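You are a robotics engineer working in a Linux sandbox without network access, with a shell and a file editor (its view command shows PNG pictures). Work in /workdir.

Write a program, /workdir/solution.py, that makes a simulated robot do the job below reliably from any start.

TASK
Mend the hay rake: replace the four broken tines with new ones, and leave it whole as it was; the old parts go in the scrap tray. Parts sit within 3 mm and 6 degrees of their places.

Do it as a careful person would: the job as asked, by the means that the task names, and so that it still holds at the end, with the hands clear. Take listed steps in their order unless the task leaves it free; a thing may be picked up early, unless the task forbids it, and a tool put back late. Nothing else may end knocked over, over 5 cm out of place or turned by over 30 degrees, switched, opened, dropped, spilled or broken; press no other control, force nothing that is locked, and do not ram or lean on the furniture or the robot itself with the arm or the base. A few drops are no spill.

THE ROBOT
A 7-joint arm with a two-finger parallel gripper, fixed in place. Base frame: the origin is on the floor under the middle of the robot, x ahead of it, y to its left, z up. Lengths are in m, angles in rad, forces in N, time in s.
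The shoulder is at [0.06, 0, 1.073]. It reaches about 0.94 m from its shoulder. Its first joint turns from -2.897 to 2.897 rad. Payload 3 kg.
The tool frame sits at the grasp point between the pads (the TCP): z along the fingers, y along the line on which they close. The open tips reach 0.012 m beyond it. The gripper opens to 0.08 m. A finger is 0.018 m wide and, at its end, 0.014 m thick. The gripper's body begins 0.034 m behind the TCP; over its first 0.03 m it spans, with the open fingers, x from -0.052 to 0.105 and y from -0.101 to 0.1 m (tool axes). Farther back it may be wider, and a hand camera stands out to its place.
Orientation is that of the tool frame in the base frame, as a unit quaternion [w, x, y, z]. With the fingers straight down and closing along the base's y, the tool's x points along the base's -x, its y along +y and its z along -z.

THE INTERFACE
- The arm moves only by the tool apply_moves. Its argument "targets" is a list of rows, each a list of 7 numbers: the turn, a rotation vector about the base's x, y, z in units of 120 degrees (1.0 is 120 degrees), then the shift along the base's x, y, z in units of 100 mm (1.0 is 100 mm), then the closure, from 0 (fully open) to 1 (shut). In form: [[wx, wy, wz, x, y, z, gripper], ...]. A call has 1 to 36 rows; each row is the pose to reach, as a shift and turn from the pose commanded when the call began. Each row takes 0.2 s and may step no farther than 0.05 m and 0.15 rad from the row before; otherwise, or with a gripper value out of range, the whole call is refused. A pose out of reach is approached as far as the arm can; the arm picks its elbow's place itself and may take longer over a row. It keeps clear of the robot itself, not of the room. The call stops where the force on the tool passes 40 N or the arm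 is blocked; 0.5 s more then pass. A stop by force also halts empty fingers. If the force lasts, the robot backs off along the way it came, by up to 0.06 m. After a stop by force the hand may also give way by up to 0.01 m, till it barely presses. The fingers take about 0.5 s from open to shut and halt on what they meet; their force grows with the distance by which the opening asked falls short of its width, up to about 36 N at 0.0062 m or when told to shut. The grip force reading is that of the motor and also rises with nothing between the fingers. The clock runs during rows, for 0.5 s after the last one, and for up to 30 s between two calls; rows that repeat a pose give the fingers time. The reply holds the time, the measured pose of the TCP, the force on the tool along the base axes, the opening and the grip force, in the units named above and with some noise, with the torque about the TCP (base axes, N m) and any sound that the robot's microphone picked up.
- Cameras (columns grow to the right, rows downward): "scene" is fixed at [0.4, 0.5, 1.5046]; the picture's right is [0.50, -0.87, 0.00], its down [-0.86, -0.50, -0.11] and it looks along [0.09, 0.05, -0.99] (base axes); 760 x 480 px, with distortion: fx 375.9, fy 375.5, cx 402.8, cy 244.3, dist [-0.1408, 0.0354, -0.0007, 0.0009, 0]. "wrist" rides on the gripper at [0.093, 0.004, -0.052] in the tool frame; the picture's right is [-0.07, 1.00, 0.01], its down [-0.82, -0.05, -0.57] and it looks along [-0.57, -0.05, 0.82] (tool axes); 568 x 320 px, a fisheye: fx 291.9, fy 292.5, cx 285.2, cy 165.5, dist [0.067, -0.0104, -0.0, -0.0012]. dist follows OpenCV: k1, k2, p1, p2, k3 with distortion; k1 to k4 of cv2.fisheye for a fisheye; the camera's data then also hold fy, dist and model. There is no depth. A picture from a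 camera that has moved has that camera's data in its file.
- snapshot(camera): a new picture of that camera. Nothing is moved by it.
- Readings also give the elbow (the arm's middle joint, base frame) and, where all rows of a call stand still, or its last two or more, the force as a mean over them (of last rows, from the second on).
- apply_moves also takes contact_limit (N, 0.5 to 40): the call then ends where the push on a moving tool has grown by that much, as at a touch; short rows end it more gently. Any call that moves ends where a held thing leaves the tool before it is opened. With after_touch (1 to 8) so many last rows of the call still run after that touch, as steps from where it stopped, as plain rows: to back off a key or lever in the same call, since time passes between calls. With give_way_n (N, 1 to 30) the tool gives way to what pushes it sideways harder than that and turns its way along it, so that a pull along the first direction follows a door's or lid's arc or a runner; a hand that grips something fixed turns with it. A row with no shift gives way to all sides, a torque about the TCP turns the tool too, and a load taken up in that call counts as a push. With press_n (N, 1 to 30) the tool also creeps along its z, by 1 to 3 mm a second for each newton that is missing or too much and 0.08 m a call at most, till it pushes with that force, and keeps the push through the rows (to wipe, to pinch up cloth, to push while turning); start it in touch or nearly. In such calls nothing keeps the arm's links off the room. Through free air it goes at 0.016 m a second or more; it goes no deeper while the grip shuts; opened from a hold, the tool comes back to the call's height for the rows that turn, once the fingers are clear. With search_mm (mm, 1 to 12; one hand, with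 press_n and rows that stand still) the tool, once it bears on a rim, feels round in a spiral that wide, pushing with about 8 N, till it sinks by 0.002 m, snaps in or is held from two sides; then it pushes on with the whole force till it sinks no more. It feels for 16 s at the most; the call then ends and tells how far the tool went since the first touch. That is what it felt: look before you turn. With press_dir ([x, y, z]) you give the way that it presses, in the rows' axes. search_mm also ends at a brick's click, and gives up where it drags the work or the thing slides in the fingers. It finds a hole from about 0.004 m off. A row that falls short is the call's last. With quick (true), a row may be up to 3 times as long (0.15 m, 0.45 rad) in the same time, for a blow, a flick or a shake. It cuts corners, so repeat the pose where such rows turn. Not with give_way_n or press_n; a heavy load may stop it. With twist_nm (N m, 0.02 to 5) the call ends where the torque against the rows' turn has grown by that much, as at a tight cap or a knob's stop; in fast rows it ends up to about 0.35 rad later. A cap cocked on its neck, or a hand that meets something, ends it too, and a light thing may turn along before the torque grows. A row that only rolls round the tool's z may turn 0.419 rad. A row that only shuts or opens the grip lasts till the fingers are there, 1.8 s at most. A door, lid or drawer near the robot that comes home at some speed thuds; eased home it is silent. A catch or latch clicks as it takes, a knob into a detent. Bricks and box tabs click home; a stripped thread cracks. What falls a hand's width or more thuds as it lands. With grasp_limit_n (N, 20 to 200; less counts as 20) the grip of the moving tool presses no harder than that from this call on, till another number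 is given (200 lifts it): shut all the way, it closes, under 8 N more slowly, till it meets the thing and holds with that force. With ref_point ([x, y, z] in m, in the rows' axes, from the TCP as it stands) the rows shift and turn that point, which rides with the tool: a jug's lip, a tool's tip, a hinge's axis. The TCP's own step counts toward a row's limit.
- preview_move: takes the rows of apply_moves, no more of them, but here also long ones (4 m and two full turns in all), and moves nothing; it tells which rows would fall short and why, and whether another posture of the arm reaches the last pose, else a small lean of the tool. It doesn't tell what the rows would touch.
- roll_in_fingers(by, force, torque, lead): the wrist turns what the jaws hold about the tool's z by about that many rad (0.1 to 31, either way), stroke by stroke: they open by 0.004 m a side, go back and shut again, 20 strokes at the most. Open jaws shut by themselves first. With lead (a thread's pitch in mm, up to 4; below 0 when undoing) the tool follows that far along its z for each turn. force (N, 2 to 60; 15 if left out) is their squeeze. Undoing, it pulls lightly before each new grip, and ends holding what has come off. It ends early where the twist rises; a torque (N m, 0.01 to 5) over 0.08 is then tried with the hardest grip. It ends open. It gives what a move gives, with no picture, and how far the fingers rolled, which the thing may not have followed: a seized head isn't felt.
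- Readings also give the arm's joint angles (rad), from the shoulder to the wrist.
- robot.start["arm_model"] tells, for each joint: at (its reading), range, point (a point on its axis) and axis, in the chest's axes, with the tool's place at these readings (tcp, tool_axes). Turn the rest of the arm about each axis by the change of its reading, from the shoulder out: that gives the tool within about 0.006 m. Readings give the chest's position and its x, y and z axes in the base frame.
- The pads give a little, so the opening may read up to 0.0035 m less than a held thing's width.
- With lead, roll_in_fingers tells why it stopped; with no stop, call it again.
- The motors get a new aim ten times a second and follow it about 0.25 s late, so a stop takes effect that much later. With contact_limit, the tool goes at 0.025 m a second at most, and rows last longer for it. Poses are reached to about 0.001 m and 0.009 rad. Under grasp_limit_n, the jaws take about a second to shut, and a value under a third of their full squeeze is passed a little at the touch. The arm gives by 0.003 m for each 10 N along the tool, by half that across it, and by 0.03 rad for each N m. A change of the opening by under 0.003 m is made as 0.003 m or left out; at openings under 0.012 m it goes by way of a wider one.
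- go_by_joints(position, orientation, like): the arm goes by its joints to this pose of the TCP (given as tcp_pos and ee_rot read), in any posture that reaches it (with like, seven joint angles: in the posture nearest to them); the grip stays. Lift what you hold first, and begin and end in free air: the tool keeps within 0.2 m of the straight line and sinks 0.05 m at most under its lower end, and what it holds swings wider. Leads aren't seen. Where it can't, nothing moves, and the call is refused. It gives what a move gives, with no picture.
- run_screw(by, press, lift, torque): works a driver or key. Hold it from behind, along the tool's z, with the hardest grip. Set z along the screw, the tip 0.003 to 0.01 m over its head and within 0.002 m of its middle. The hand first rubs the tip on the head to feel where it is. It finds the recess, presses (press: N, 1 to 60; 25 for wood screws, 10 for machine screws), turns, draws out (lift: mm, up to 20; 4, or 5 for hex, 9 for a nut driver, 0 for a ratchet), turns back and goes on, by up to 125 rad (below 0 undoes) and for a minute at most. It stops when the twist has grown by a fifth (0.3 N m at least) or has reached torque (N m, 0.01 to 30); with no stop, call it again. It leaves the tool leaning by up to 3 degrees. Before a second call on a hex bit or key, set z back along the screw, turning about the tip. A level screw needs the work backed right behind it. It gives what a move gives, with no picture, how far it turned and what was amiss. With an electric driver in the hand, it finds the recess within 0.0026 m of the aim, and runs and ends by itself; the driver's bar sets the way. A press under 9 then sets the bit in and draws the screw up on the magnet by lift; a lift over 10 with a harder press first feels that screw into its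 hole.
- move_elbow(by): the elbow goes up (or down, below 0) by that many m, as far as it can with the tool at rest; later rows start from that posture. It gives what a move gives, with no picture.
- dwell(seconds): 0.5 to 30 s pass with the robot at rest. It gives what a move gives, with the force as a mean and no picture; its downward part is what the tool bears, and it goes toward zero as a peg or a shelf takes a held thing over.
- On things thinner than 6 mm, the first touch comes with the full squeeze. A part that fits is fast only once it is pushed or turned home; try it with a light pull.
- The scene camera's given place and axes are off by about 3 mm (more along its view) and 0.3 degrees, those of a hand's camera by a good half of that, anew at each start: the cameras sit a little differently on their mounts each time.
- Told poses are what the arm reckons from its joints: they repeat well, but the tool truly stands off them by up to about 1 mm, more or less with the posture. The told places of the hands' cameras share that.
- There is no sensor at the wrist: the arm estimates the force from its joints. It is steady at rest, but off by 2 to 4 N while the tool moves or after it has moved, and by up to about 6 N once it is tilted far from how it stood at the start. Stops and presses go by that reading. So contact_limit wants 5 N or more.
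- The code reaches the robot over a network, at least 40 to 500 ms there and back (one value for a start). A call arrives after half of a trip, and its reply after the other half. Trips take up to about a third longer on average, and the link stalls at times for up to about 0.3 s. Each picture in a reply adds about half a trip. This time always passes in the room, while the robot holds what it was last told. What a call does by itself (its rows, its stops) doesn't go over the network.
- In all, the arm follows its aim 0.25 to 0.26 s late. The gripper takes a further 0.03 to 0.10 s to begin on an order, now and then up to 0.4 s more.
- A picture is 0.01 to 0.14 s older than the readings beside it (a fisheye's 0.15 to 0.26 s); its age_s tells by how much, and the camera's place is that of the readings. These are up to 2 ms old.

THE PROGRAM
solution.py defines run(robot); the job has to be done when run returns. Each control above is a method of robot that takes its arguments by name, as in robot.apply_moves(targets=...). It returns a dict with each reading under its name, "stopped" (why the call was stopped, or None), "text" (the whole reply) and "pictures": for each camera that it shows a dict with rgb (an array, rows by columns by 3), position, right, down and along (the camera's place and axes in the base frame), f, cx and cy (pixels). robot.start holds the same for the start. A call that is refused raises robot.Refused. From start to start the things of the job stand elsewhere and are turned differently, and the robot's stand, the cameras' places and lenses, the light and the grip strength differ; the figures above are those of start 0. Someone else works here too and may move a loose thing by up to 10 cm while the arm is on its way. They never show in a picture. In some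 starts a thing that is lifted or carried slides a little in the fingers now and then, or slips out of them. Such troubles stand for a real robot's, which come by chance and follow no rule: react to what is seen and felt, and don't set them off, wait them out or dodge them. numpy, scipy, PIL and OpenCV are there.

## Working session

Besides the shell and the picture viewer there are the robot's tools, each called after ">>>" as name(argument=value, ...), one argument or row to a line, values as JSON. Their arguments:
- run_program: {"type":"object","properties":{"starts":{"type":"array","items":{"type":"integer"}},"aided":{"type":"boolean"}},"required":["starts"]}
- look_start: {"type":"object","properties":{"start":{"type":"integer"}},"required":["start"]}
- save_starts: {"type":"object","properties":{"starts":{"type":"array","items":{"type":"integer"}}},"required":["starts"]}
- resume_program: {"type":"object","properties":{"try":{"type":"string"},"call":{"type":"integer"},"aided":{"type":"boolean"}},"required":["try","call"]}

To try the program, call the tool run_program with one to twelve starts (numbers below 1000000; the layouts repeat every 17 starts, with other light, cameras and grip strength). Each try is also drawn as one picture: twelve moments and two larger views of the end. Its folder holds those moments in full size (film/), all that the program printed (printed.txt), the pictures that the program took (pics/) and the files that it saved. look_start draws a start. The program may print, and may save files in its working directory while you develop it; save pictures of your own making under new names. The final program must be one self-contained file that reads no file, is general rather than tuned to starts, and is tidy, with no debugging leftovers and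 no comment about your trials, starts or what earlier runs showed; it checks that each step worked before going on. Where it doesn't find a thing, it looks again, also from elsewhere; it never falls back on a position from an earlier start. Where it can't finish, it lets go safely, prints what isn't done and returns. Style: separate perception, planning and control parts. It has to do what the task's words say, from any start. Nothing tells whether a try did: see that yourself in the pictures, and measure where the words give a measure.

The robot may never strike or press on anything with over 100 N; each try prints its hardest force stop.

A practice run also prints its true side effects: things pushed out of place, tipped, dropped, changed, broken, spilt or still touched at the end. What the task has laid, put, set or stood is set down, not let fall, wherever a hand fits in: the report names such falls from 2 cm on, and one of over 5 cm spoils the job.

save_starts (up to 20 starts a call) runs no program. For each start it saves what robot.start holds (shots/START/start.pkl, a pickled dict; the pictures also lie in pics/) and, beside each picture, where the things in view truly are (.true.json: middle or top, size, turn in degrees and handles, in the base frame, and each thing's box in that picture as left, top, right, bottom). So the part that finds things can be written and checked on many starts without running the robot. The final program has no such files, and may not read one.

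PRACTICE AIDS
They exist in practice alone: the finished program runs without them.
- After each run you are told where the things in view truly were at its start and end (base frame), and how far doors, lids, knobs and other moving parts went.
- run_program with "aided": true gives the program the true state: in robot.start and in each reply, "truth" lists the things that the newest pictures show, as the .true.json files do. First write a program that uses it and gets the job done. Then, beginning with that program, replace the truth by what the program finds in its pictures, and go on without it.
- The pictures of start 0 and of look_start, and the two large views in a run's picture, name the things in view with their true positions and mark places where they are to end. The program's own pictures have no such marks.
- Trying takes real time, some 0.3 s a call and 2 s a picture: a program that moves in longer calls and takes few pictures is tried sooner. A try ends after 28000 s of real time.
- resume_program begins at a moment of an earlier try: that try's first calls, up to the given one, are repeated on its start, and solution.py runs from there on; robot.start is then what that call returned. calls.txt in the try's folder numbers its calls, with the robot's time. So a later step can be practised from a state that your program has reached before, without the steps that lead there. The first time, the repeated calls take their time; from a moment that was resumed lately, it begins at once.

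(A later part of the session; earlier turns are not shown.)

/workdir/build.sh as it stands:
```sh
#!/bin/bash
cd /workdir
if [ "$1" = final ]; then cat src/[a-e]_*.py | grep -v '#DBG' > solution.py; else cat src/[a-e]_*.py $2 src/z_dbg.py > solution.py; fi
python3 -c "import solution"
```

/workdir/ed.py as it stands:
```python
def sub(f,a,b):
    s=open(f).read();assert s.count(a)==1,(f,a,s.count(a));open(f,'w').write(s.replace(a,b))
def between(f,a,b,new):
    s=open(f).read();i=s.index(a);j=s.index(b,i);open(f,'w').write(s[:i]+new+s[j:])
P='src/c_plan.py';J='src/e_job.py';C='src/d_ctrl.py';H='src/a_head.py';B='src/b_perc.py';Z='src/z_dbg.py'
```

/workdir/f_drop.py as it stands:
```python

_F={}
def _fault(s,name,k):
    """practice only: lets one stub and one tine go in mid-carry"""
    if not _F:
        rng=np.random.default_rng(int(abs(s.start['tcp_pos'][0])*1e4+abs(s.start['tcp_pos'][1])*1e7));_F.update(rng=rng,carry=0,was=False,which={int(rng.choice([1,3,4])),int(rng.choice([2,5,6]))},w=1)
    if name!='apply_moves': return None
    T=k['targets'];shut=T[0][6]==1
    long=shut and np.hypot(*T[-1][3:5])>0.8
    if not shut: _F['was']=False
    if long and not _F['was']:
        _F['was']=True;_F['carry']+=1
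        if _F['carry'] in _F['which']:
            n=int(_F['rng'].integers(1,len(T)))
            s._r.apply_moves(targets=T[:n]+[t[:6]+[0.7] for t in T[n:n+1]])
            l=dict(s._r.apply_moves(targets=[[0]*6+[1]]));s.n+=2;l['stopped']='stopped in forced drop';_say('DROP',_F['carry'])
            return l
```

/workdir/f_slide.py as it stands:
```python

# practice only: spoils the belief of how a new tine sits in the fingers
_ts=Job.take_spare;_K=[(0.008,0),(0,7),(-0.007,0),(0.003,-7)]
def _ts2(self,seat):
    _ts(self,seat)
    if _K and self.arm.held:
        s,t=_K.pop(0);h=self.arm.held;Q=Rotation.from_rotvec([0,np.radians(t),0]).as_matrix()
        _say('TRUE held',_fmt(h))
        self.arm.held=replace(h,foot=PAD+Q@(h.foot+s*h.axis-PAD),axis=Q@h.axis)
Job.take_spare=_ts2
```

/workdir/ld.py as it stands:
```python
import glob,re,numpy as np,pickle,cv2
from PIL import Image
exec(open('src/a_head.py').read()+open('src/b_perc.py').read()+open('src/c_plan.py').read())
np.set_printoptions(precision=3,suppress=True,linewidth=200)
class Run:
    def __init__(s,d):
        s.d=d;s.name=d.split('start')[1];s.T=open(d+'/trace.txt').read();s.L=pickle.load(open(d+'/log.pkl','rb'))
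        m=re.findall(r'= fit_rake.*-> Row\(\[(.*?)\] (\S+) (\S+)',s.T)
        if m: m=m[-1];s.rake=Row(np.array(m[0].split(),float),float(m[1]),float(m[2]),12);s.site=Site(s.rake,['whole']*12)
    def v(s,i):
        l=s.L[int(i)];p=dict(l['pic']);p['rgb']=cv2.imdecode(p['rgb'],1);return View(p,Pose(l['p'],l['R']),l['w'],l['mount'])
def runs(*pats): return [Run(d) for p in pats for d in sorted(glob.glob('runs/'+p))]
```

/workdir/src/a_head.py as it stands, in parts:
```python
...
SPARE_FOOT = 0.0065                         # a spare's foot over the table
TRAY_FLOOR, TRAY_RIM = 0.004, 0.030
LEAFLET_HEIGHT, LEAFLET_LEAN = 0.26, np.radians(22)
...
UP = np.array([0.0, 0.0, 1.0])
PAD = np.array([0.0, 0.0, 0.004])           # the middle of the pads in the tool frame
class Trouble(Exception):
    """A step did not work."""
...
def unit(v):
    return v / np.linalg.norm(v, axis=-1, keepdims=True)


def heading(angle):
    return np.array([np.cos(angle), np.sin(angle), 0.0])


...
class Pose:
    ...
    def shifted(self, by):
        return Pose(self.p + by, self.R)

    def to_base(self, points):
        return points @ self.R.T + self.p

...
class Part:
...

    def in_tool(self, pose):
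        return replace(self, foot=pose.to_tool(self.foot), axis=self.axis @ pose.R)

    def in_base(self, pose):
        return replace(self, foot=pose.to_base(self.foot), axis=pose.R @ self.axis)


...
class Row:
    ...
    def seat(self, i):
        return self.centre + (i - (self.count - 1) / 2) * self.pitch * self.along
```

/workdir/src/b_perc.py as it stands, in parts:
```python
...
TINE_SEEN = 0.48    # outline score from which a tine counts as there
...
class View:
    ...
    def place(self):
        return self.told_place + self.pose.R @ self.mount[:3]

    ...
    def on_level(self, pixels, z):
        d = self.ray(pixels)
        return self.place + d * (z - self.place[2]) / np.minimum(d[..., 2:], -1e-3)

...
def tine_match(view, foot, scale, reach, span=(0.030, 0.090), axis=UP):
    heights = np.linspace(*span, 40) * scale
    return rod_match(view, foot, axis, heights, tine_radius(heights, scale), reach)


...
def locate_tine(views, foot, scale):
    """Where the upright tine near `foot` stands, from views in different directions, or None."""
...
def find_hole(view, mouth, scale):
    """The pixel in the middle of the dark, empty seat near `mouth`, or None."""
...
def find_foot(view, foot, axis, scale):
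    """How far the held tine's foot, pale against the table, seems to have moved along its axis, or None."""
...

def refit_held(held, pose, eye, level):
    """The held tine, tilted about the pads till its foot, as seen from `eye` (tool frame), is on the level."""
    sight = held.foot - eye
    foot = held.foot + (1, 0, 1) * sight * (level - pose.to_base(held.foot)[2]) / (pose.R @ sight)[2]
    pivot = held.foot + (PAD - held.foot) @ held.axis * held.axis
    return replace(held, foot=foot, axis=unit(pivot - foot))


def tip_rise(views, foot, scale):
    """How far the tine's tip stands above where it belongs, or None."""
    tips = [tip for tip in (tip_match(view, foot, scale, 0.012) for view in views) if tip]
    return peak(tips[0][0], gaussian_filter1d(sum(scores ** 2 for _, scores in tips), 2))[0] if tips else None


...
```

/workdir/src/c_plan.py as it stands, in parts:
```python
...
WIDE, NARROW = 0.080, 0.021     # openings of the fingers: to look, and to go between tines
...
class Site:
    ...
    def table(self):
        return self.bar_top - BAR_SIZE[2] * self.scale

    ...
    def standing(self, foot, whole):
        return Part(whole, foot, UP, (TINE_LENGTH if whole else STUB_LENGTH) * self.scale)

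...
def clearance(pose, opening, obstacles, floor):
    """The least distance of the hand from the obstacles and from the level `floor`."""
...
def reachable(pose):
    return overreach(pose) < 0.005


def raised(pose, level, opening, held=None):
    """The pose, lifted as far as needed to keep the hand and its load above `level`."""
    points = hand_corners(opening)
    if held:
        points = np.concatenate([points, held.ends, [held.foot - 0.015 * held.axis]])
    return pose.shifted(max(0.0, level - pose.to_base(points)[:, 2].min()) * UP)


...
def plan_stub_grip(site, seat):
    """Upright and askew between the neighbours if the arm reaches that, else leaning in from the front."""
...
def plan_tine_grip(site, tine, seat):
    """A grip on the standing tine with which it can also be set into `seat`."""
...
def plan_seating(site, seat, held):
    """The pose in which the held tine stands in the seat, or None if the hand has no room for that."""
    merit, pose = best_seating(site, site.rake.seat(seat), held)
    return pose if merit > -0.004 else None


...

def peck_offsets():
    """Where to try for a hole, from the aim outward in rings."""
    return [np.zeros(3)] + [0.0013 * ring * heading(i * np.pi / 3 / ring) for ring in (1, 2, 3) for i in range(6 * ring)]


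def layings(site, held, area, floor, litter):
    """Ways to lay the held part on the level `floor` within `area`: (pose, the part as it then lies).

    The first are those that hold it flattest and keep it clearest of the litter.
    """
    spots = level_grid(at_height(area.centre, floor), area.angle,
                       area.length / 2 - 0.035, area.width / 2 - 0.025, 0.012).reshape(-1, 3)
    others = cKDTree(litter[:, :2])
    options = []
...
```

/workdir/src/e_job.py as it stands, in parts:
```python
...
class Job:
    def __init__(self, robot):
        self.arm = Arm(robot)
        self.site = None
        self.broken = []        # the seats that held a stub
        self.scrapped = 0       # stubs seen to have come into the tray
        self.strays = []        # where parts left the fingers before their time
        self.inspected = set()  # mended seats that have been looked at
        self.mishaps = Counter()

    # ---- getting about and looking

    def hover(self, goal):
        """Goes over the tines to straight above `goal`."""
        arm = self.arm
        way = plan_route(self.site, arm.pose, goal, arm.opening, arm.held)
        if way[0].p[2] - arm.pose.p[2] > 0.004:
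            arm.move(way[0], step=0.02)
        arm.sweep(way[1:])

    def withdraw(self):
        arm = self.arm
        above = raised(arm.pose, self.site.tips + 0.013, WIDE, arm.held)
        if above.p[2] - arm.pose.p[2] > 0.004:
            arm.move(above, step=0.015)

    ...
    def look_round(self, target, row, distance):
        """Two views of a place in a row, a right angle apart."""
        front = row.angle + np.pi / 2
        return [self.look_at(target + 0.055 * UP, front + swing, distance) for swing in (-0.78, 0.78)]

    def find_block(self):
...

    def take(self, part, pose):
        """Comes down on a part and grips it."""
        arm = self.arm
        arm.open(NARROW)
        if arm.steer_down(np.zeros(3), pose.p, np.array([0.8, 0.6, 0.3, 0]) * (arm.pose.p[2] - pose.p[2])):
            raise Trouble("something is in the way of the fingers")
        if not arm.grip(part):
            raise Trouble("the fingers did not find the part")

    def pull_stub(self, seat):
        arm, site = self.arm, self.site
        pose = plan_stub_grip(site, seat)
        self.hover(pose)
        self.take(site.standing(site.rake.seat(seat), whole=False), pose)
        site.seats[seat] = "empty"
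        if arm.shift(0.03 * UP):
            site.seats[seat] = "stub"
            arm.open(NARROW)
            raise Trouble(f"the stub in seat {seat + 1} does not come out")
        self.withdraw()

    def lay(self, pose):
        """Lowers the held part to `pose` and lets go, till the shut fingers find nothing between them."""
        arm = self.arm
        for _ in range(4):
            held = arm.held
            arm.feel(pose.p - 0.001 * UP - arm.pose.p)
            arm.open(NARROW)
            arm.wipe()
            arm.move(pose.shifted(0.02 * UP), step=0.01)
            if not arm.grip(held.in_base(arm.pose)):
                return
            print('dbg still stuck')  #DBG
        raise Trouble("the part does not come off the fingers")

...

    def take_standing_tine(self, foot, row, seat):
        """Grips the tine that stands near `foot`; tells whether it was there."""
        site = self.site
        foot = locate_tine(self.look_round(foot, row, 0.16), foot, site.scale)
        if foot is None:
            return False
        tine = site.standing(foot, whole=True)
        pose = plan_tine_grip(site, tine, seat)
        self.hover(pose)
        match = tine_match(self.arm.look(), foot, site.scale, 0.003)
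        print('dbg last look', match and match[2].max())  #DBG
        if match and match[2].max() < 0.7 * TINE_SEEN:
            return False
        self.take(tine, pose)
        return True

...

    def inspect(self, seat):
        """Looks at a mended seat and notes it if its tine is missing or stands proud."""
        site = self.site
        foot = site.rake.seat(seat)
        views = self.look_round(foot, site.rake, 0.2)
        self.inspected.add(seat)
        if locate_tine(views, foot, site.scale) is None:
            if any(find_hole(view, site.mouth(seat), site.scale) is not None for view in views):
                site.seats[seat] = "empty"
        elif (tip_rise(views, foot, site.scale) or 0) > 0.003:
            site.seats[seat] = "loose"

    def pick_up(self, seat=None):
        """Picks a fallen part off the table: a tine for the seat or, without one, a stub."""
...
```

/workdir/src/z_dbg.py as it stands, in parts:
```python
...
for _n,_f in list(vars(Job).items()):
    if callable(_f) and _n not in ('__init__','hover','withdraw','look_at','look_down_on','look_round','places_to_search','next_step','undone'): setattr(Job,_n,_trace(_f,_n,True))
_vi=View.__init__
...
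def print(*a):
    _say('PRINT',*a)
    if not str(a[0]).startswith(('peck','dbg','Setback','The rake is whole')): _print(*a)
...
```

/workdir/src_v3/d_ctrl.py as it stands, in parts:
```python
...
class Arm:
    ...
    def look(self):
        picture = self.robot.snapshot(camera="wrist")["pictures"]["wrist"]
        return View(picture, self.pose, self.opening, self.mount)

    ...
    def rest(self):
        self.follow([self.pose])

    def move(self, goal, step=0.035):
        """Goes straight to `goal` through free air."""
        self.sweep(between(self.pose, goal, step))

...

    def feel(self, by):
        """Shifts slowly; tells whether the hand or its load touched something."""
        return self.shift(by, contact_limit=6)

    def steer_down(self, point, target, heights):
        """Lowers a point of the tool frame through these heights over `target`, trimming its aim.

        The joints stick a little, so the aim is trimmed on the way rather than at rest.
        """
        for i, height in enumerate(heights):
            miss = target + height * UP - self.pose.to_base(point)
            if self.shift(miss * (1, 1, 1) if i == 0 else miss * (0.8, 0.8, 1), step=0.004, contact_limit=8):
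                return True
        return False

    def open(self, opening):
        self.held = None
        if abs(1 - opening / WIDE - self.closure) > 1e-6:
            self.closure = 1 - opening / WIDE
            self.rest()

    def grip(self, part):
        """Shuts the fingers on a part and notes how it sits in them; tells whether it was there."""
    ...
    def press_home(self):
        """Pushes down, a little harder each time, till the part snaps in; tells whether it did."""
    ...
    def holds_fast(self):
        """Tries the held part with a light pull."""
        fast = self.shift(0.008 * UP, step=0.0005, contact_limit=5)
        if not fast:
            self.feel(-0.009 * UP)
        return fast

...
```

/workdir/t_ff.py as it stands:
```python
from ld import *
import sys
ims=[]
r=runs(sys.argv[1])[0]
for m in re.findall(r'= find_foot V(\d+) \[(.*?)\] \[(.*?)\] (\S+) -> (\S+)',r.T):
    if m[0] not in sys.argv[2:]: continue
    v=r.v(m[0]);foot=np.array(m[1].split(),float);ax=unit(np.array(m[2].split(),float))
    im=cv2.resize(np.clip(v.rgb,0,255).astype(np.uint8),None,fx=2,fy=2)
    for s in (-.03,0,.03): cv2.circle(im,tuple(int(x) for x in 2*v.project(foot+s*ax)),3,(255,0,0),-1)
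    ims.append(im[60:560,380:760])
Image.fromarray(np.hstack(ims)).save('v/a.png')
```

View /workdir/v/a.png

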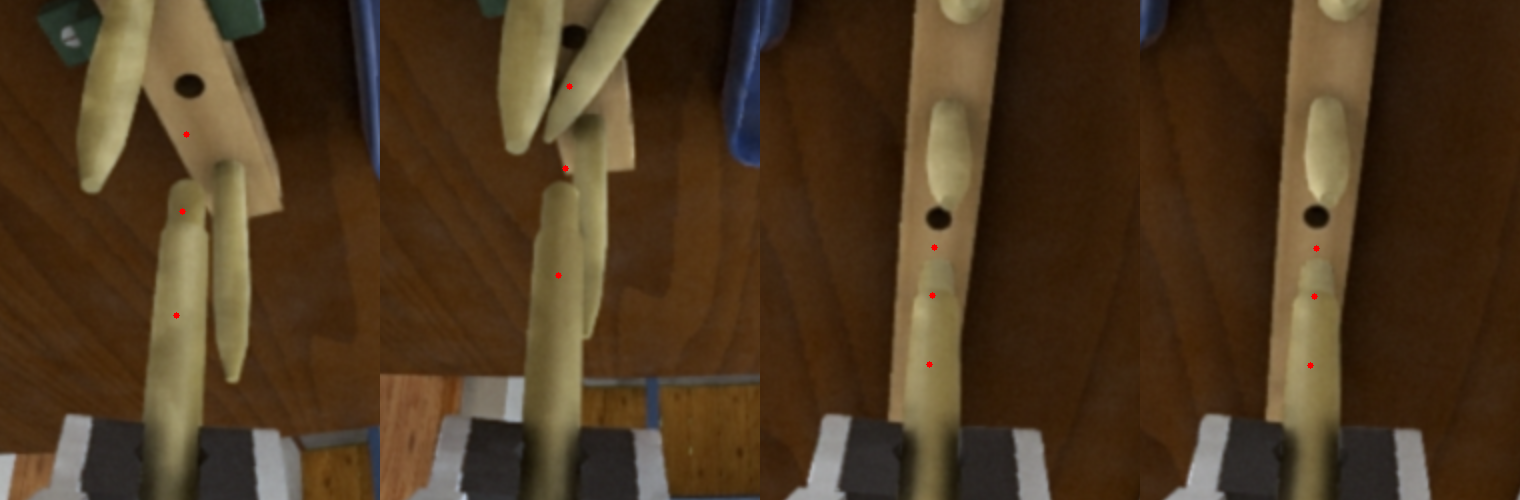

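```bash
cd /workdir && python3 - <<'E'
from ed import *
sub(H,'''    def in_tool(self, pose):''','''    def slid(self, by):
        return replace(self, foot=self.foot + by * self.axis)

    def in_tool(self, pose):''')
sub(H,'TRAY_FLOOR, TRAY_RIM','TOUCH_GAP = 0.0011                          # a foot that touches the bar stops so far over its top\nTRAY_FLOOR, TRAY_RIM')
between(P,'def peck_offsets','def layings','''def plan_foot_view(site, pose, eye, held):
    """A pose over the tines, near `pose`, in which the camera sees the held tine's foot against the bare table."""
    obstacles = site.obstacles()
    above = raised(pose, site.tips + 0.012, NARROW, held)
    sight = unit(pose.R @ (held.foot - eye))
    best = (-np.inf, above)
    for shift in np.arange(-0.18, 0.11, 0.01):
        pose = above.shifted(shift * site.rake.across)
        gaps = np.linalg.norm(np.cross(obstacles[:, :3] - pose.to_base(held.foot), sight), axis=1) - obstacles[:, 3]
        merit = min(gaps.min(), 0.02) - 0.08 * abs(shift)
        if merit > best[0] and reachable(pose) and clearance(pose, NARROW, obstacles, site.table) > 0.011:
            best = (merit, pose)
    return best[1]


def peck_offsets(rings):
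    """Where to try for a hole, on these rings round the aim; ring 0 is the aim itself."""
    return [0.0013 * ring * heading(angle)
            for ring in rings for angle in np.linspace(0, 2 * np.pi, max(6 * ring, 1), endpoint=False)]


def held_endwise(held):
    """Whether the part lies about along the fingers, so that it can take a hard push."""
    return abs(held.axis[0]) < 0.45


''')
between(C,'    def feel(','    def steer_down','''    def feel(self, by):
        """Shifts slowly; tells whether the hand or its load touched something."""
        return self.shift(by, contact_limit=6)

    def creep(self, by):
        """Like feel, but so gently that a touch does not tilt the load in the fingers."""
        return self.shift(by, step=0.0005, contact_limit=5)

''')
sub(J,'''        self.mishaps = Counter()
''','''        self.mishaps = Counter()
        self.foot_bias = 0.0    # how far the foot of a tine seems to have slid when it has not
''')
between(J,'    def take(self','    def lay(','''    def take(self, part, pose):
        """Comes down on a standing part and grips it; tells whether it was there."""
        arm = self.arm
        arm.open(NARROW)
        if arm.steer_down(np.zeros(3), pose.p, np.array([0.8, 0.6, 0.3, 0]) * (arm.pose.p[2] - pose.p[2])):
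            raise Trouble("something is in the way of the fingers")
        return arm.grip(part)

    def pull_stub(self, seat):
        arm, site = self.arm, self.site
        pose = plan_stub_grip(site, seat)
        self.hover(pose)
        if not self.take(site.standing(site.rake.seat(seat), whole=False), pose):
            self.inspect(seat)
            raise Trouble(f"the fingers found no stub in seat {seat + 1}")
        site.seats[seat] = "empty"
        if arm.shift(0.03 * UP):
            site.seats[seat] = "stub"
            arm.open(NARROW)
            raise Trouble(f"the stub in seat {seat + 1} does not come out")
        self.withdraw()

''')
between(J,'    def take_standing_tine','    def inspect(','''    def grip_spare(self, spare, seat):
        """Grips that tine of the block; tells whether it stood where it was last seen."""
        site = self.site
        foot = site.block.seat(spare)
        foot = locate_tine(self.look_round(foot, site.block, 0.16), foot, site.scale)
        if foot is None:
            return False
        tine = site.standing(foot, whole=True)
        pose = plan_tine_grip(site, tine, seat)
        self.hover(pose)
        match = tine_match(self.arm.look(), foot, site.scale, 0.003)
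        print('dbg last look', match and match[2].max())  #DBG
        moved = match and match[2].max() < 0.7 * TINE_SEEN
        return not moved and self.take(tine, pose)

    def take_spare(self, seat):
        site = self.site
        for attempt in range(3):
            if attempt or self.mishaps[seat] or not site.spares:
                self.find_block()
            if not site.spares:
                return self.pick_up(seat)
            spare = max(site.spares, key=lambda i: site.block.seat(i) @ site.rake.across)
            if self.grip_spare(spare, seat):
                site.spares.remove(spare)
                self.arm.shift(0.025 * UP, step=0.003)
                return self.withdraw()
        raise Trouble("the new tine is not where it seemed to be")

    def seating(self, seat):
        pose = plan_seating(self.site, seat, self.arm.held)
        if pose is None:
            raise Trouble(f"the hand has no room to set the tine into seat {seat + 1}")
        return pose

    def hold_over(self, seat):
        arm = self.arm
        self.hover(self.seating(seat))
        arm.move(arm.pose.shifted(self.site.mouth(seat) + 0.055 * UP - arm.pose.to_base(arm.held.foot)), step=0.015)

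    def check_grip(self, seat, doubtful):
        """Looks whether the held tine has moved in the fingers and, if so, finds out how it sits now."""
        arm, site = self.arm, self.site
        self.hover(plan_foot_view(site, self.seating(seat), arm.camera[0], arm.held))
        arm.rest()
        tine = arm.held.in_base(arm.pose)
        seen = find_foot(arm.look(), tine.foot, tine.axis, site.scale)
        slid = 0.0 if seen is None else seen - self.foot_bias
        if abs(slid) < 0.0025 and seen is not None and not doubtful:
            self.foot_bias = seen
            return
        # To the camera a tilt looks like a slide; a touch beside the seat tells them apart.
        arm.held = arm.held.slid(slid)
        self.hold_over(seat)
        reach = abs(slid) + (0.015 if seen is None else 0.007)
        arm.steer_down(arm.held.foot, site.mouth(seat) + 0.006 * arm.pose.R[:, 1], [reach + 0.005, reach])
        if arm.creep(-2 * reach * UP):
            sight = arm.held.axis if seen is None else arm.held.foot - arm.camera[0]
            arm.held = refit_held(arm.held, arm.pose, sight, site.bar_top + TOUCH_GAP)

    def aim_at_seat(self, seat):
        """Brings the held tine over the seat; returns the middle of the seat's mouth."""
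        mouth = self.site.mouth(seat)
        self.hold_over(seat)
        self.arm.rest()
        view = self.arm.look()
        hole = find_hole(view, mouth, self.site.scale)
        return mouth if hole is None else (mouth + view.on_level(hole, mouth[2])) / 2

    def peck(self, spot):
        """Lowers the held tine onto a spot of the bar; tells whether it sank in."""
        arm = self.arm
        arm.steer_down(arm.held.foot, spot, [0.011, 0.008, 0.0055, 0.003])
        touched = arm.creep(-0.007 * UP) or arm.feel(-0.024 * UP)
        depth = spot[2] - arm.pose.to_base(arm.held.foot)[2]
        print('peck', np.round(spot[:2] * 1000, 1), 'depth %.1f' % (depth * 1000), touched)  #DBG
        if "snap" in arm.sounds or (touched and depth > 0.009):
            return True
        arm.shift((max(depth, 0) + 0.014) * UP, step=0.007)
        return False

    def seat_tine(self, seat):
        for attempt, rings in enumerate([(0, 1), (0, 1), (2,), (3,)]):
            self.check_grip(seat, doubtful=attempt > 0 or not held_endwise(self.arm.held))
            mouth = self.aim_at_seat(seat)
            self.arm.sounds = ""
            if any(self.peck(mouth + offset) for offset in peck_offsets(rings)):
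                return self.press_tine(seat)
        raise Trouble(f"the tine does not find seat {seat + 1}")

    def press_tine(self, seat):
        """Presses the held tine, whose foot is in the seat, home and lets go of it."""
        arm, site = self.arm, self.site
        site.seats[seat] = "loose"
        self.inspected.discard(seat)
        try:
            if "snap" in arm.sounds or (held_endwise(arm.held) and (arm.press_home() or arm.holds_fast())):
                site.seats[seat] = "whole"
        finally:
            arm.open(NARROW)
        self.withdraw()

    def press_again(self, seat):
        """Takes a new grip on a tine that stands loose in its seat, and presses it home."""
        arm, site = self.arm, self.site
        tine = site.standing(site.rake.seat(seat) + 0.002 * UP, whole=True)
        pose = plan_tine_grip(site, tine, seat)
        self.hover(pose)
        if not self.take(tine, pose):
            site.seats[seat] = "empty"
            self.strays.append(tine.foot)
            raise Trouble(f"the tine has left seat {seat + 1}")
        arm.sounds = ""
        arm.feel(-0.018 * UP)
        self.press_tine(seat)
        if site.seats[seat] == "loose":
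            raise Trouble(f"the tine in seat {seat + 1} does not go home")

''')
between(B,'def refit_held','def tip_rise','''def refit_held(held, pose, sight, level):
    """The held tine whose foot touches the level and lies on a line of sight (tool frame) through its supposed place."""
    foot = held.foot + (1, 0, 1) * sight * (level - pose.to_base(held.foot)[2]) / (pose.R @ sight)[2]
    pivot = held.foot + (PAD - held.foot) @ held.axis * held.axis
    return replace(held, foot=foot, axis=unit(pivot - foot))


''')
sub(Z,"'next_step','undone'","'next_step','undone','peck','seating','hold_over'")
E
sed -i 's/take_standing_tine\\s+\\\[.\*?\\\] Row/take_standing_tine\\s+\\[.*?\\] Row/' t_pick.py; ./build.sh x f_slide.py; cat > tr.sh <<'E'
for d in "$@"; do echo == $d; grep -E "TRUE|DROP|find_foot|refit|peck|^!!|>> (press|set_as|pick|take_stock)|plan_pick|plan_setting|locate_lying|dbg floor" runs/$d/trace.txt | sed -E 's/(find_foot|refit_held|plan_pick_up|locate_lying|plan_setting_aside).* -> /\1 -> /; s/ \([0-9.]+s\)//; s/PRINT //' | cut -c1-160 | awk '/peck/{printf "%s ", $(NF-1);n=1;next} {if(n)print "";n=0;print}' | head -${N:-40}; done
E
chmod +x tr.sh
```

```text
(no output)
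```

>>> run_program(
  starts=[209,210],
)

```text
start 209: the program ran to its end; ended at 671 s after 379 calls; force stops 0; side effects: none; picture: runs/022_start209/film.png
truly, at the start (base frame, m): tine middle [0.328, 0.79, 0.808], turned -43.0 degrees; tine middle [0.508, 0.395, 0.795], turned 150.0 degrees; tine middle [0.385, 0.737, 0.808], turned -43.0 degrees; tine middle [0.414, 0.711, 0.808], turned -43.0 degrees; tine middle [0.543, 0.372, 0.795], turned 71.0 degrees; tine middle [0.578, 0.349, 0.795], turned 96.0 degrees; tine middle [0.5, 0.631, 0.808], turned -43.0 degrees; tine middle [0.528, 0.605, 0.808], turned -43.0 degrees; tine middle [0.557, 0.578, 0.808], turned -43.0 degrees; tine middle [0.613, 0.326, 0.795], turned 13.0 degrees; tine middle [0.614, 0.525, 0.808], turned -43.0 degrees; tine middle [0.643, 0.499, 0.808], turned -43.0 degrees; broken tine middle [0.357, 0.764, 0.789], turned -43.0 degrees; broken tine middle [0.443, 0.684, 0.789], turned -43.0 degrees; broken tine middle [0.471, 0.658, 0.789], turned -43.0 degrees; broken tine middle [0.586, 0.552, 0.789], turned -43.0 degrees
truly, at the end (base frame, m): tine middle [0.328, 0.79, 0.808], turned -43.0 degrees; tine middle [0.586, 0.552, 0.808], turned 115.0 degrees; tine middle [0.385, 0.737, 0.808], turned -43.0 degrees; tine middle [0.414, 0.711, 0.808], turned -43.0 degrees; tine middle [0.471, 0.658, 0.808], turned 135.0 degrees; tine middle [0.443, 0.684, 0.808], turned 166.0 degrees; tine middle [0.5, 0.631, 0.808], turned -43.0 degrees; tine middle [0.528, 0.605, 0.808], turned -43.0 degrees; tine middle [0.557, 0.578, 0.808], turned -43.0 degrees; tine middle [0.357, 0.764, 0.808], turned 134.0 degrees; tine middle [0.614, 0.525, 0.808],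 turned -43.0 degrees; tine middle [0.643, 0.499, 0.808], turned -43.0 degrees; broken tine middle [0.292, 0.679, 0.748], turned 161.0 degrees; broken tine middle [0.264, 0.696, 0.748], turned 162.0 degrees; broken tine middle [0.313, 0.64, 0.748], turned 133.0 degrees; broken tine middle [0.306, 0.651, 0.748], turned 132.0 degrees
pecks 4 snaps 4 troubles []

start 210: the program ran to its end; ended at 577 s after 367 calls; force stops 0; side effects: none; picture: runs/022_start210/film.png
truly, at the start (base frame, m): tine middle [0.418, 0.745, 0.808], turned -59.0 degrees; tine middle [0.497, 0.257, 0.794], turned -121.0 degrees; tine middle [0.461, 0.674, 0.808], turned -59.0 degrees; tine middle [0.482, 0.638, 0.808], turned -59.0 degrees; tine middle [0.521, 0.219, 0.794], turned 124.0 degrees; tine middle [0.545, 0.182, 0.794], turned -74.0 degrees; tine middle [0.545, 0.53, 0.808], turned -59.0 degrees; tine middle [0.566, 0.495, 0.808], turned -59.0 degrees; tine middle [0.587, 0.459, 0.808], turned -59.0 degrees; tine middle [0.569, 0.144, 0.794], turned 100.0 degrees; tine middle [0.63, 0.387, 0.808], turned -59.0 degrees; tine middle [0.651, 0.351, 0.808], turned -59.0 degrees; broken tine middle [0.44, 0.709, 0.788], turned -59.0 degrees; broken tine middle [0.503, 0.602, 0.788], turned -59.0 degrees; broken tine middle [0.524, 0.566, 0.788], turned -59.0 degrees; broken tine middle [0.609, 0.423, 0.788], turned -59.0 degrees
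truly, at the end (base frame, m): tine middle [0.418, 0.745, 0.808], turned -59.0 degrees; tine middle [0.609, 0.423, 0.808], turned -83.0 degrees; tine middle [0.461, 0.674, 0.808], turned -59.0 degrees; tine middle [0.482, 0.638, 0.808], turned -59.0 degrees; tine middle [0.524, 0.566, 0.808], turned -165.0 degrees; tine middle [0.503, 0.602, 0.808], turned -6.0 degrees; tine middle [0.545, 0.53, 0.808], turned -59.0 degrees; tine middle [0.566, 0.495, 0.808], turned -59.0 degrees; tine middle [0.587, 0.459, 0.808], turned -59.0 degrees; tine middle [0.44, 0.709, 0.808], turned -159.0 degrees; tine middle [0.63, 0.387, 0.808], turned -59.0 degrees; tine middle [0.651, 0.351, 0.808], turned -59.0 degrees; broken tine middle [0.429, 0.521, 0.744], turned 151.0 degrees; broken tine middle [0.447, 0.461, 0.744], turned -72.0 degrees; broken tine middle [0.482, 0.501, 0.744], turned 58.0 degrees; broken tine middle [0.463, 0.49, 0.744], turned 61.0 degrees
pecks 4 snaps 4 troubles []
```

```bash
cd /workdir && ./tr.sh 022_start209 022_start210
```

```text
== 022_start209
TRUE held Part(True [0.0223 0.     0.0728] [-0.3113 -0.     -0.9503] 0.0980)
  = find_foot -> -0.0072
  = refit_held -> Part(True [0.0217 0.     0.0729] [-0.3023  0.     -0.9532] 0.0980)
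14.2 
>> press_tine  1
TRUE held Part(True [ 0.0072 -0.      0.0711] [-0.1021 -0.     -0.9948] 0.0980)
  = find_foot -> 0.0087
  = refit_held -> Part(True [0.0065 0.     0.0722] [-0.0895  0.     -0.996 ] 0.0980)
13.4 
>> press_tine  4
TRUE held Part(True [ 0.    -0.     0.071] [-0.0031  0.     -1.    ] 0.0980)
  = find_foot -> 0.0076
  = refit_held -> Part(True [-0.0003  0.      0.071 ] [ 0.0025  0.     -1.    ] 0.0980)
14.3 
>> press_tine  5
TRUE held Part(True [ 0.0002 -0.      0.0706] [-0.0007  0.     -1.    ] 0.0980)
  = find_foot -> -0.0167
  = refit_held -> Part(True [-0.0005  0.      0.0706] [ 0.0099  0.     -1.    ] 0.0980)
14.4 
>> press_tine  9
== 022_start210
TRUE held Part(True [0.0162 0.     0.0786] [-0.2104  0.     -0.9776] 0.1043)
  = find_foot -> -0.0079
  = refit_held -> Part(True [0.016  0.     0.0788] [-0.2075  0.     -0.9782] 0.1043)
15.3 
>> press_tine  1
TRUE held Part(True [ 0.0005 -0.      0.0764] [-0.006  0.    -1.   ] 0.1043)
  = find_foot -> 0.0104
  = refit_held -> Part(True [0.0002 0.     0.0769] [-0.0015  0.     -1.    ] 0.1043)
15.8 
>> press_tine  4
TRUE held Part(True [0.0007 0.     0.076 ] [-0.002 -0.    -1.   ] 0.1043)
  = find_foot -> 0.0076
  = refit_held -> Part(True [0.0004 0.     0.076 ] [ 0.0031  0.     -1.    ] 0.1043)
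15.5 
>> press_tine  5
TRUE held Part(True [-0.0001 -0.      0.0762] [-0.001  0.    -1.   ] 0.1043)
  = find_foot -> -0.0180
  = refit_held -> Part(True [-0.0009  0.      0.0765] [ 0.0106  0.     -0.9999] 0.1043)
15.4 
>> press_tine  9
```

```bash
cd /workdir && ./build.sh x f_drop.py
```

```text
(no output)
```

>>> run_program(
  starts=[205,206,207],
)

```text
start 205: the program ran to its end; ended at 2007 s after 1304 calls; force stops 0; side effects: none; picture: runs/023_start205/film.png
truly, at the start (base frame, m): tine middle [0.215, 0.76, 0.819], turned -45.0 degrees; tine middle [0.437, 0.373, 0.805], turned 41.0 degrees; tine middle [0.27, 0.704, 0.819], turned -45.0 degrees; tine middle [0.297, 0.676, 0.819], turned -45.0 degrees; tine middle [0.473, 0.352, 0.805], turned 126.0 degrees; tine middle [0.509, 0.33, 0.805], turned 83.0 degrees; tine middle [0.38, 0.592, 0.819], turned -45.0 degrees; tine middle [0.407, 0.565, 0.819], turned -45.0 degrees; tine middle [0.435, 0.537, 0.819], turned -45.0 degrees; tine middle [0.545, 0.309, 0.805], turned -177.0 degrees; tine middle [0.49, 0.481, 0.819], turned -45.0 degrees; tine middle [0.517, 0.453, 0.819], turned -45.0 degrees; broken tine middle [0.242, 0.732, 0.8], turned -45.0 degrees; broken tine middle [0.325, 0.648, 0.8], turned -45.0 degrees; broken tine middle [0.352, 0.62, 0.8], turned -45.0 degrees; broken tine middle [0.462, 0.509, 0.8], turned -45.0 degrees
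truly, at the end (base frame, m): tine middle [0.215, 0.76, 0.819], turned -45.0 degrees; tine middle [0.425, 0.642, 0.754], turned 159.0 degrees; tine middle [0.27, 0.704, 0.819], turned -45.0 degrees; tine middle [0.297, 0.676, 0.819], turned -45.0 degrees; tine middle [0.325, 0.648, 0.819], turned -174.0 degrees; tine middle [0.242, 0.732, 0.819], turned 155.0 degrees; tine middle [0.38, 0.592, 0.819], turned -45.0 degrees; tine middle [0.407, 0.565, 0.819], turned -45.0 degrees; tine middle [0.435, 0.537, 0.819], turned -45.0 degrees; tine middle [0.436, 0.634, 0.754], turned -18.0 degrees; tine middle [0.49, 0.481, 0.819], turned -45.0 degrees; tine middle [0.517, 0.453, 0.819], turned -45.0 degrees; broken tine middle [0.065, 0.655, 0.758], turned 57.0 degrees; broken tine middle [0.018, 0.728, 0.758], turned 102.0 degrees; broken tine middle [0.024, 0.703, 0.758], turned 116.0 degrees; broken tine middle [0.042, 0.685, 0.758], turned 117.0 degrees
Not done: seat 6 is empty; seat 10 is empty.
pecks 11 snaps 2 troubles ["Slipped('a part slipped out of the fingers')", "Trouble('something is in the way of the fingers')", "Trouble('the fallen part is nowhere to be seen')", "Trouble('the fingers did not find the part')", "Trouble('the hand cannot get at the fallen part')", "Trouble('the hand has no room to set the tine into seat 6')", "Trouble('the tine has left seat 6')"]

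start 206: the program ran to its end; ended at 1264 s after 870 calls; force stops 0; side effects: hr broken2 was dropped, not set down; picture: runs/023_start206/film.png
truly, at the start (base frame, m): tine middle [0.395, 0.677, 0.823], turned -59.0 degrees; tine middle [0.438, 0.321, 0.81], turned 130.0 degrees; tine middle [0.437, 0.606, 0.823], turned -59.0 degrees; tine middle [0.459, 0.57, 0.823], turned -59.0 degrees; tine middle [0.456, 0.28, 0.81], turned -156.0 degrees; tine middle [0.474, 0.24, 0.81], turned 10.0 degrees; tine middle [0.522, 0.464, 0.823], turned -59.0 degrees; tine middle [0.543, 0.428, 0.823], turned -59.0 degrees; tine middle [0.564, 0.393, 0.823], turned -59.0 degrees; tine middle [0.492, 0.199, 0.81], turned -57.0 degrees; tine middle [0.607, 0.322, 0.823], turned -59.0 degrees; tine middle [0.628, 0.286, 0.823], turned -59.0 degrees; broken tine middle [0.416, 0.642, 0.803], turned -59.0 degrees; broken tine middle [0.48, 0.535, 0.803], turned -59.0 degrees; broken tine middle [0.501, 0.499, 0.803], turned -59.0 degrees; broken tine middle [0.586, 0.357, 0.803], turned -59.0 degrees
truly, at the end (base frame, m): tine middle [0.395, 0.677, 0.823], turned -59.0 degrees; tine middle [0.443, 0.481, 0.756], turned 2.0 degrees; tine middle [0.437, 0.606, 0.823], turned -59.0 degrees; tine middle [0.459, 0.57, 0.823], turned -59.0 degrees; tine middle [0.416, 0.642, 0.823], turned -142.0 degrees; tine middle [0.48, 0.535, 0.823], turned 24.0 degrees; tine middle [0.522, 0.464, 0.823], turned -59.0 degrees; tine middle [0.543, 0.428, 0.823], turned -59.0 degrees; tine middle [0.564, 0.393, 0.823], turned -59.0 degrees; tine middle [0.501, 0.499, 0.823], turned -12.0 degrees; tine middle [0.607, 0.322, 0.823], turned -59.0 degrees;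 tine middle [0.628, 0.286, 0.823], turned -59.0 degrees; broken tine middle [0.377, 0.462, 0.76], turned 52.0 degrees; broken tine middle [0.486, 0.604, 0.756], turned -112.0 degrees; broken tine middle [0.318, 0.492, 0.76], turned 7.0 degrees; broken tine middle [0.39, 0.491, 0.76], turned 62.0 degrees
Not done: seat 10 is empty; only 3 old parts were seen in the tray.
pecks 3 snaps 3 troubles ["Slipped('a part slipped out of the fingers')", "Trouble('the fallen part is nowhere to be seen')", "Trouble('the hand cannot get at the fallen part')"]

start 207: the program ran to its end; ended at 1695 s after 1077 calls; force stops 0; side effects: hr broken3 was dropped, not set down; picture: runs/023_start207/film.png
truly, at the start (base frame, m): tine middle [0.189, 0.732, 0.814], turned -46.0 degrees; tine middle [0.364, 0.332, 0.801], turned -88.0 degrees; tine middle [0.243, 0.677, 0.814], turned -46.0 degrees; tine middle [0.27, 0.649, 0.814], turned -46.0 degrees; tine middle [0.383, 0.295, 0.801], turned 42.0 degrees; tine middle [0.401, 0.257, 0.801], turned -37.0 degrees; tine middle [0.351, 0.565, 0.814], turned -46.0 degrees; tine middle [0.378, 0.537, 0.814], turned -46.0 degrees; tine middle [0.405, 0.51, 0.814], turned -46.0 degrees; tine middle [0.419, 0.22, 0.801], turned 18.0 degrees; tine middle [0.459, 0.454, 0.814], turned -46.0 degrees; tine middle [0.486, 0.426, 0.814], turned -46.0 degrees; broken tine middle [0.216, 0.705, 0.795], turned -46.0 degrees; broken tine middle [0.297, 0.621, 0.795], turned -46.0 degrees; broken tine middle [0.324, 0.593, 0.795], turned -46.0 degrees; broken tine middle [0.432, 0.482, 0.795], turned -46.0 degrees
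truly, at the end (base frame, m): tine middle [0.189, 0.732, 0.814], turned -46.0 degrees; tine middle [0.216, 0.705, 0.814], turned -68.0 degrees; tine middle [0.243, 0.677, 0.814], turned -46.0 degrees; tine middle [0.27, 0.649, 0.814], turned -46.0 degrees; tine middle [0.297, 0.621, 0.814], turned 64.0 degrees; tine middle [0.432, 0.482, 0.814], turned -92.0 degrees; tine middle [0.351, 0.565, 0.814], turned -46.0 degrees; tine middle [0.378, 0.537, 0.814], turned -46.0 degrees; tine middle [0.405, 0.51, 0.814], turned -46.0 degrees; tine middle [0.324, 0.593, 0.814], turned 72.0 degrees; tine middle [0.459, 0.454, 0.814], turned -46.0 degrees; tine middle [0.486, 0.426, 0.814], turned -46.0 degrees; broken tine middle [0.171, 0.554, 0.754], turned 29.0 degrees; broken tine middle [0.133, 0.596, 0.754], turned 130.0 degrees; broken tine middle [0.27, 0.626, 0.751], turned 46.0 degrees; broken tine middle [0.147, 0.586, 0.754], turned 134.0 degrees
Not done: only 3 old parts were seen in the tray.
pecks 9 snaps 4 troubles ["Slipped('a part slipped out of the fingers')", "Trouble('the fallen part is nowhere to be seen')"]
```

```bash
cd /workdir && N=100 ./tr.sh 023_start205 023_start206 023_start207 | grep -v -E "press_tine|find_foot -> 0.00[01]|!! (pick_up|take_spare)" | uniq | head -70
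```

```text
== 023_start205
DROP 2
!! check_grip Slipped('a part slipped out of the fingers')
!! seat_tine Slipped('a part slipped out of the fingers')
>> take_stock  Part(True [0.4843 0.3941 0.8952] [-0.0007  0.0011  1.    ] 0.0984)
  = find_foot -> 0.0080
  = refit_held -> Part(True [-0.0065  0.      0.0696] [ 0.0952  0.     -0.9955] 0.0984)
-0.4 -0.5 -0.3 -0.5 -0.5 -0.3 -0.2 
  = find_foot -> -0.0149
  = refit_held -> Part(True [0.0031 0.     0.0696] [-0.05    0.     -0.9988] 0.0984)
14.8 
DROP 4
!! find_tray Slipped('a part slipped out of the fingers')
!! scrap Slipped('a part slipped out of the fingers')
>> take_stock  Part(False [0.2362 0.6622 0.8997] [-0.0083  0.0773  0.997 ] 0.0607)
14.8 
!! check_grip Slipped('a part slipped out of the fingers')
!! seat_tine Slipped('a part slipped out of the fingers')
>> take_stock  Part(True [0.3533 0.6154 0.8956] [ 0.0057 -0.0017  1.    ] 0.0984)
>> pick_up  5
  = locate_lying -> Part(True [0.4824 0.3912 0.7554] [-0.7324  0.6808 -0.    ] 0.0984)
  = plan_pick_up -> [Pose([0.4465 0.4237 0.7645] yaw 92 tilt 15),0.0460]
dbg floor 0.7484701699135418 0.7554485495522933 0.7495101744142582
>> set_aside  5
  = plan_setting_aside -> Pose([0.2909 0.5228 0.7791] yaw 150 tilt 0)
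>> pick_up  5
  = locate_lying -> Part(True [0.3442 0.4934 0.7554] [-0.8654  0.5011 -0.    ] 0.0984)
  = plan_pick_up -> [Pose([0.2855 0.5275 0.7652] yaw 150 tilt 48),0.0210]
dbg floor 0.7483422309960518 0.7553834792400739 0.7495101744142582
  = find_foot -> -0.0088
  = refit_held -> Part(True [ 0.0534 -0.      0.0425] [-0.8666  0.     -0.4989] 0.0984)
20.1 
>> press_again  5
!! press_again Trouble('the tine has left seat 6')
>> pick_up  5
  = locate_lying -> Part(True [0.1495 0.6558 0.7572] [-0.3396 -0.9406 -0.    ] 0.0984)
  = plan_pick_up -> [Pose([0.1227 0.5817 0.7672] yaw 250 tilt 30),0.0210]
dbg floor 0.7487770273268609 0.7571588602448005 0.7495101744142582
  = find_foot -> -0.0187
  = refit_held -> Part(True [ 0.0849 -0.      0.0224] [-0.9895  0.     -0.1447] 0.0984)
!! aim_at_seat Trouble('the hand has no room to set the tine into seat 6')
!! seat_tine Trouble('the hand has no room to set the tine into seat 6')
>> set_aside  5
  = plan_setting_aside -> Pose([0.2497 0.547  0.7763] yaw 150 tilt 0)
>> pick_up  5
  = locate_lying -> Part(True [0.2309 0.5576 0.7556] [ 0.8624 -0.5063  0.    ] 0.0984)
  = plan_pick_up -> [Pose([0.2733 0.5327 0.7627] yaw -30 tilt 0),0.0210]
dbg floor 0.7487 0.7556043871679835 0.7495101744142582
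>> set_aside  5
  = plan_setting_aside -> Pose([0.2737 0.5328 0.7812] yaw 150 tilt 25)
>> pick_up  5
  = locate_lying -> Part(True [0.3223 0.5038 0.7554] [-0.8646  0.5024  0.    ] 0.0984)
  = plan_pick_up -> [Pose([0.2636 0.5379 0.7652] yaw 150 tilt 48),0.0210]
dbg floor 0.7484684441241818 0.7553834792400739 0.7495101744142582
  = find_foot -> -0.0093
  = refit_held -> Part(True [0.0537 0.     0.0427] [-0.8671  0.     -0.4982] 0.0984)
20.4 
>> press_again  5
!! press_again Trouble('the tine has left seat 6')
>> pick_up  5
  = locate_lying -> Part(True [0.4586 0.6728 0.7554] [-0.2972 -0.9548 -0.    ] 0.0984)
  = plan_pick_up -> [Pose([0.4439 0.6258 0.7625] yaw 43 tilt 0),0.0344]
dbg floor 0.7598307005226798 0.7553834792400739 0.7495101744142582
>> pick_up  9
  = locate_lying -> Part(True [0.4589 0.6726 0.7554] [-0.2947 -0.9556  0.    ] 0.0984)
  = plan_pick_up -> [Pose([0.4444 0.6256 0.7625] yaw 43 tilt 0),0.0344]
>> pick_up  9
  = locate_lying -> Part(True [0.4601 0.6765 0.7556] [-0.2932 -0.9561 -0.    ] 0.0984)
!! plan_pick_up Trouble('the hand cannot get at the fallen part')
>> pick_up  9
```

```bash
cd /workdir && grep find_foot runs/023_start205/trace.txt | awk '{print $3, $(NF-1)}' | tr '\n' ' '; python3 t_ff.py 023_start205 $(grep find_foot runs/023_start205/trace.txt | awk '{print substr($3,2)}' | head -4); N=100 ./tr.sh 023_start207 | grep -v -E "press_tine|find_foot -> 0.00[01]|!! (pick_up|take_spare)" | uniq | sed -n '10,32p'
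```

```text
V23 0.0080 V25 -0.0149 V34 0.0007 V70 -0.0088 V92 -0.0187 V138 -0.0093 !! seat_tine Slipped('a part slipped out of the fingers')
>> take_stock  Part(True [0.3625 0.4259 0.8914] [-0.0044 -0.0053  1.    ] 0.0975)
14.8 
>> pick_up  9
  = locate_lying -> Part(True [0.3578 0.4575 0.7528] [-0.1901  0.9818  0.    ] 0.0975)
  = plan_pick_up -> [Pose([0.3513 0.49   0.7619] yaw 86 tilt 15),0.0268]
dbg floor 0.7453664402185176 0.7528025085152188 0.7468394837855099
>> set_aside  9
  = plan_setting_aside -> Pose([0.2487 0.4497 0.7771] yaw -31 tilt 0)
>> pick_up  9
  = locate_lying -> Part(True [0.2008 0.4773 0.7527] [ 0.8611 -0.5085  0.    ] 0.0975)
  = plan_pick_up -> [Pose([0.2587 0.4431 0.7626] yaw -31 tilt 48),0.0210]
dbg floor 0.7450658969074639 0.7526613629993548 0.7468394837855099
  = refit_held -> Part(True [ 0.0393 -0.      0.0531] [-0.713   0.     -0.7011] 0.0975)
-0.8 -0.9 -1.1 -0.8 14.5 
>> press_again  9
>> pick_up 
  = locate_lying -> None
!! find_fallen Trouble('the fallen part is nowhere to be seen')
>> pick_up 
  = locate_lying -> None
!! find_fallen Trouble('the fallen part is nowhere to be seen')
>> pick_up 
```

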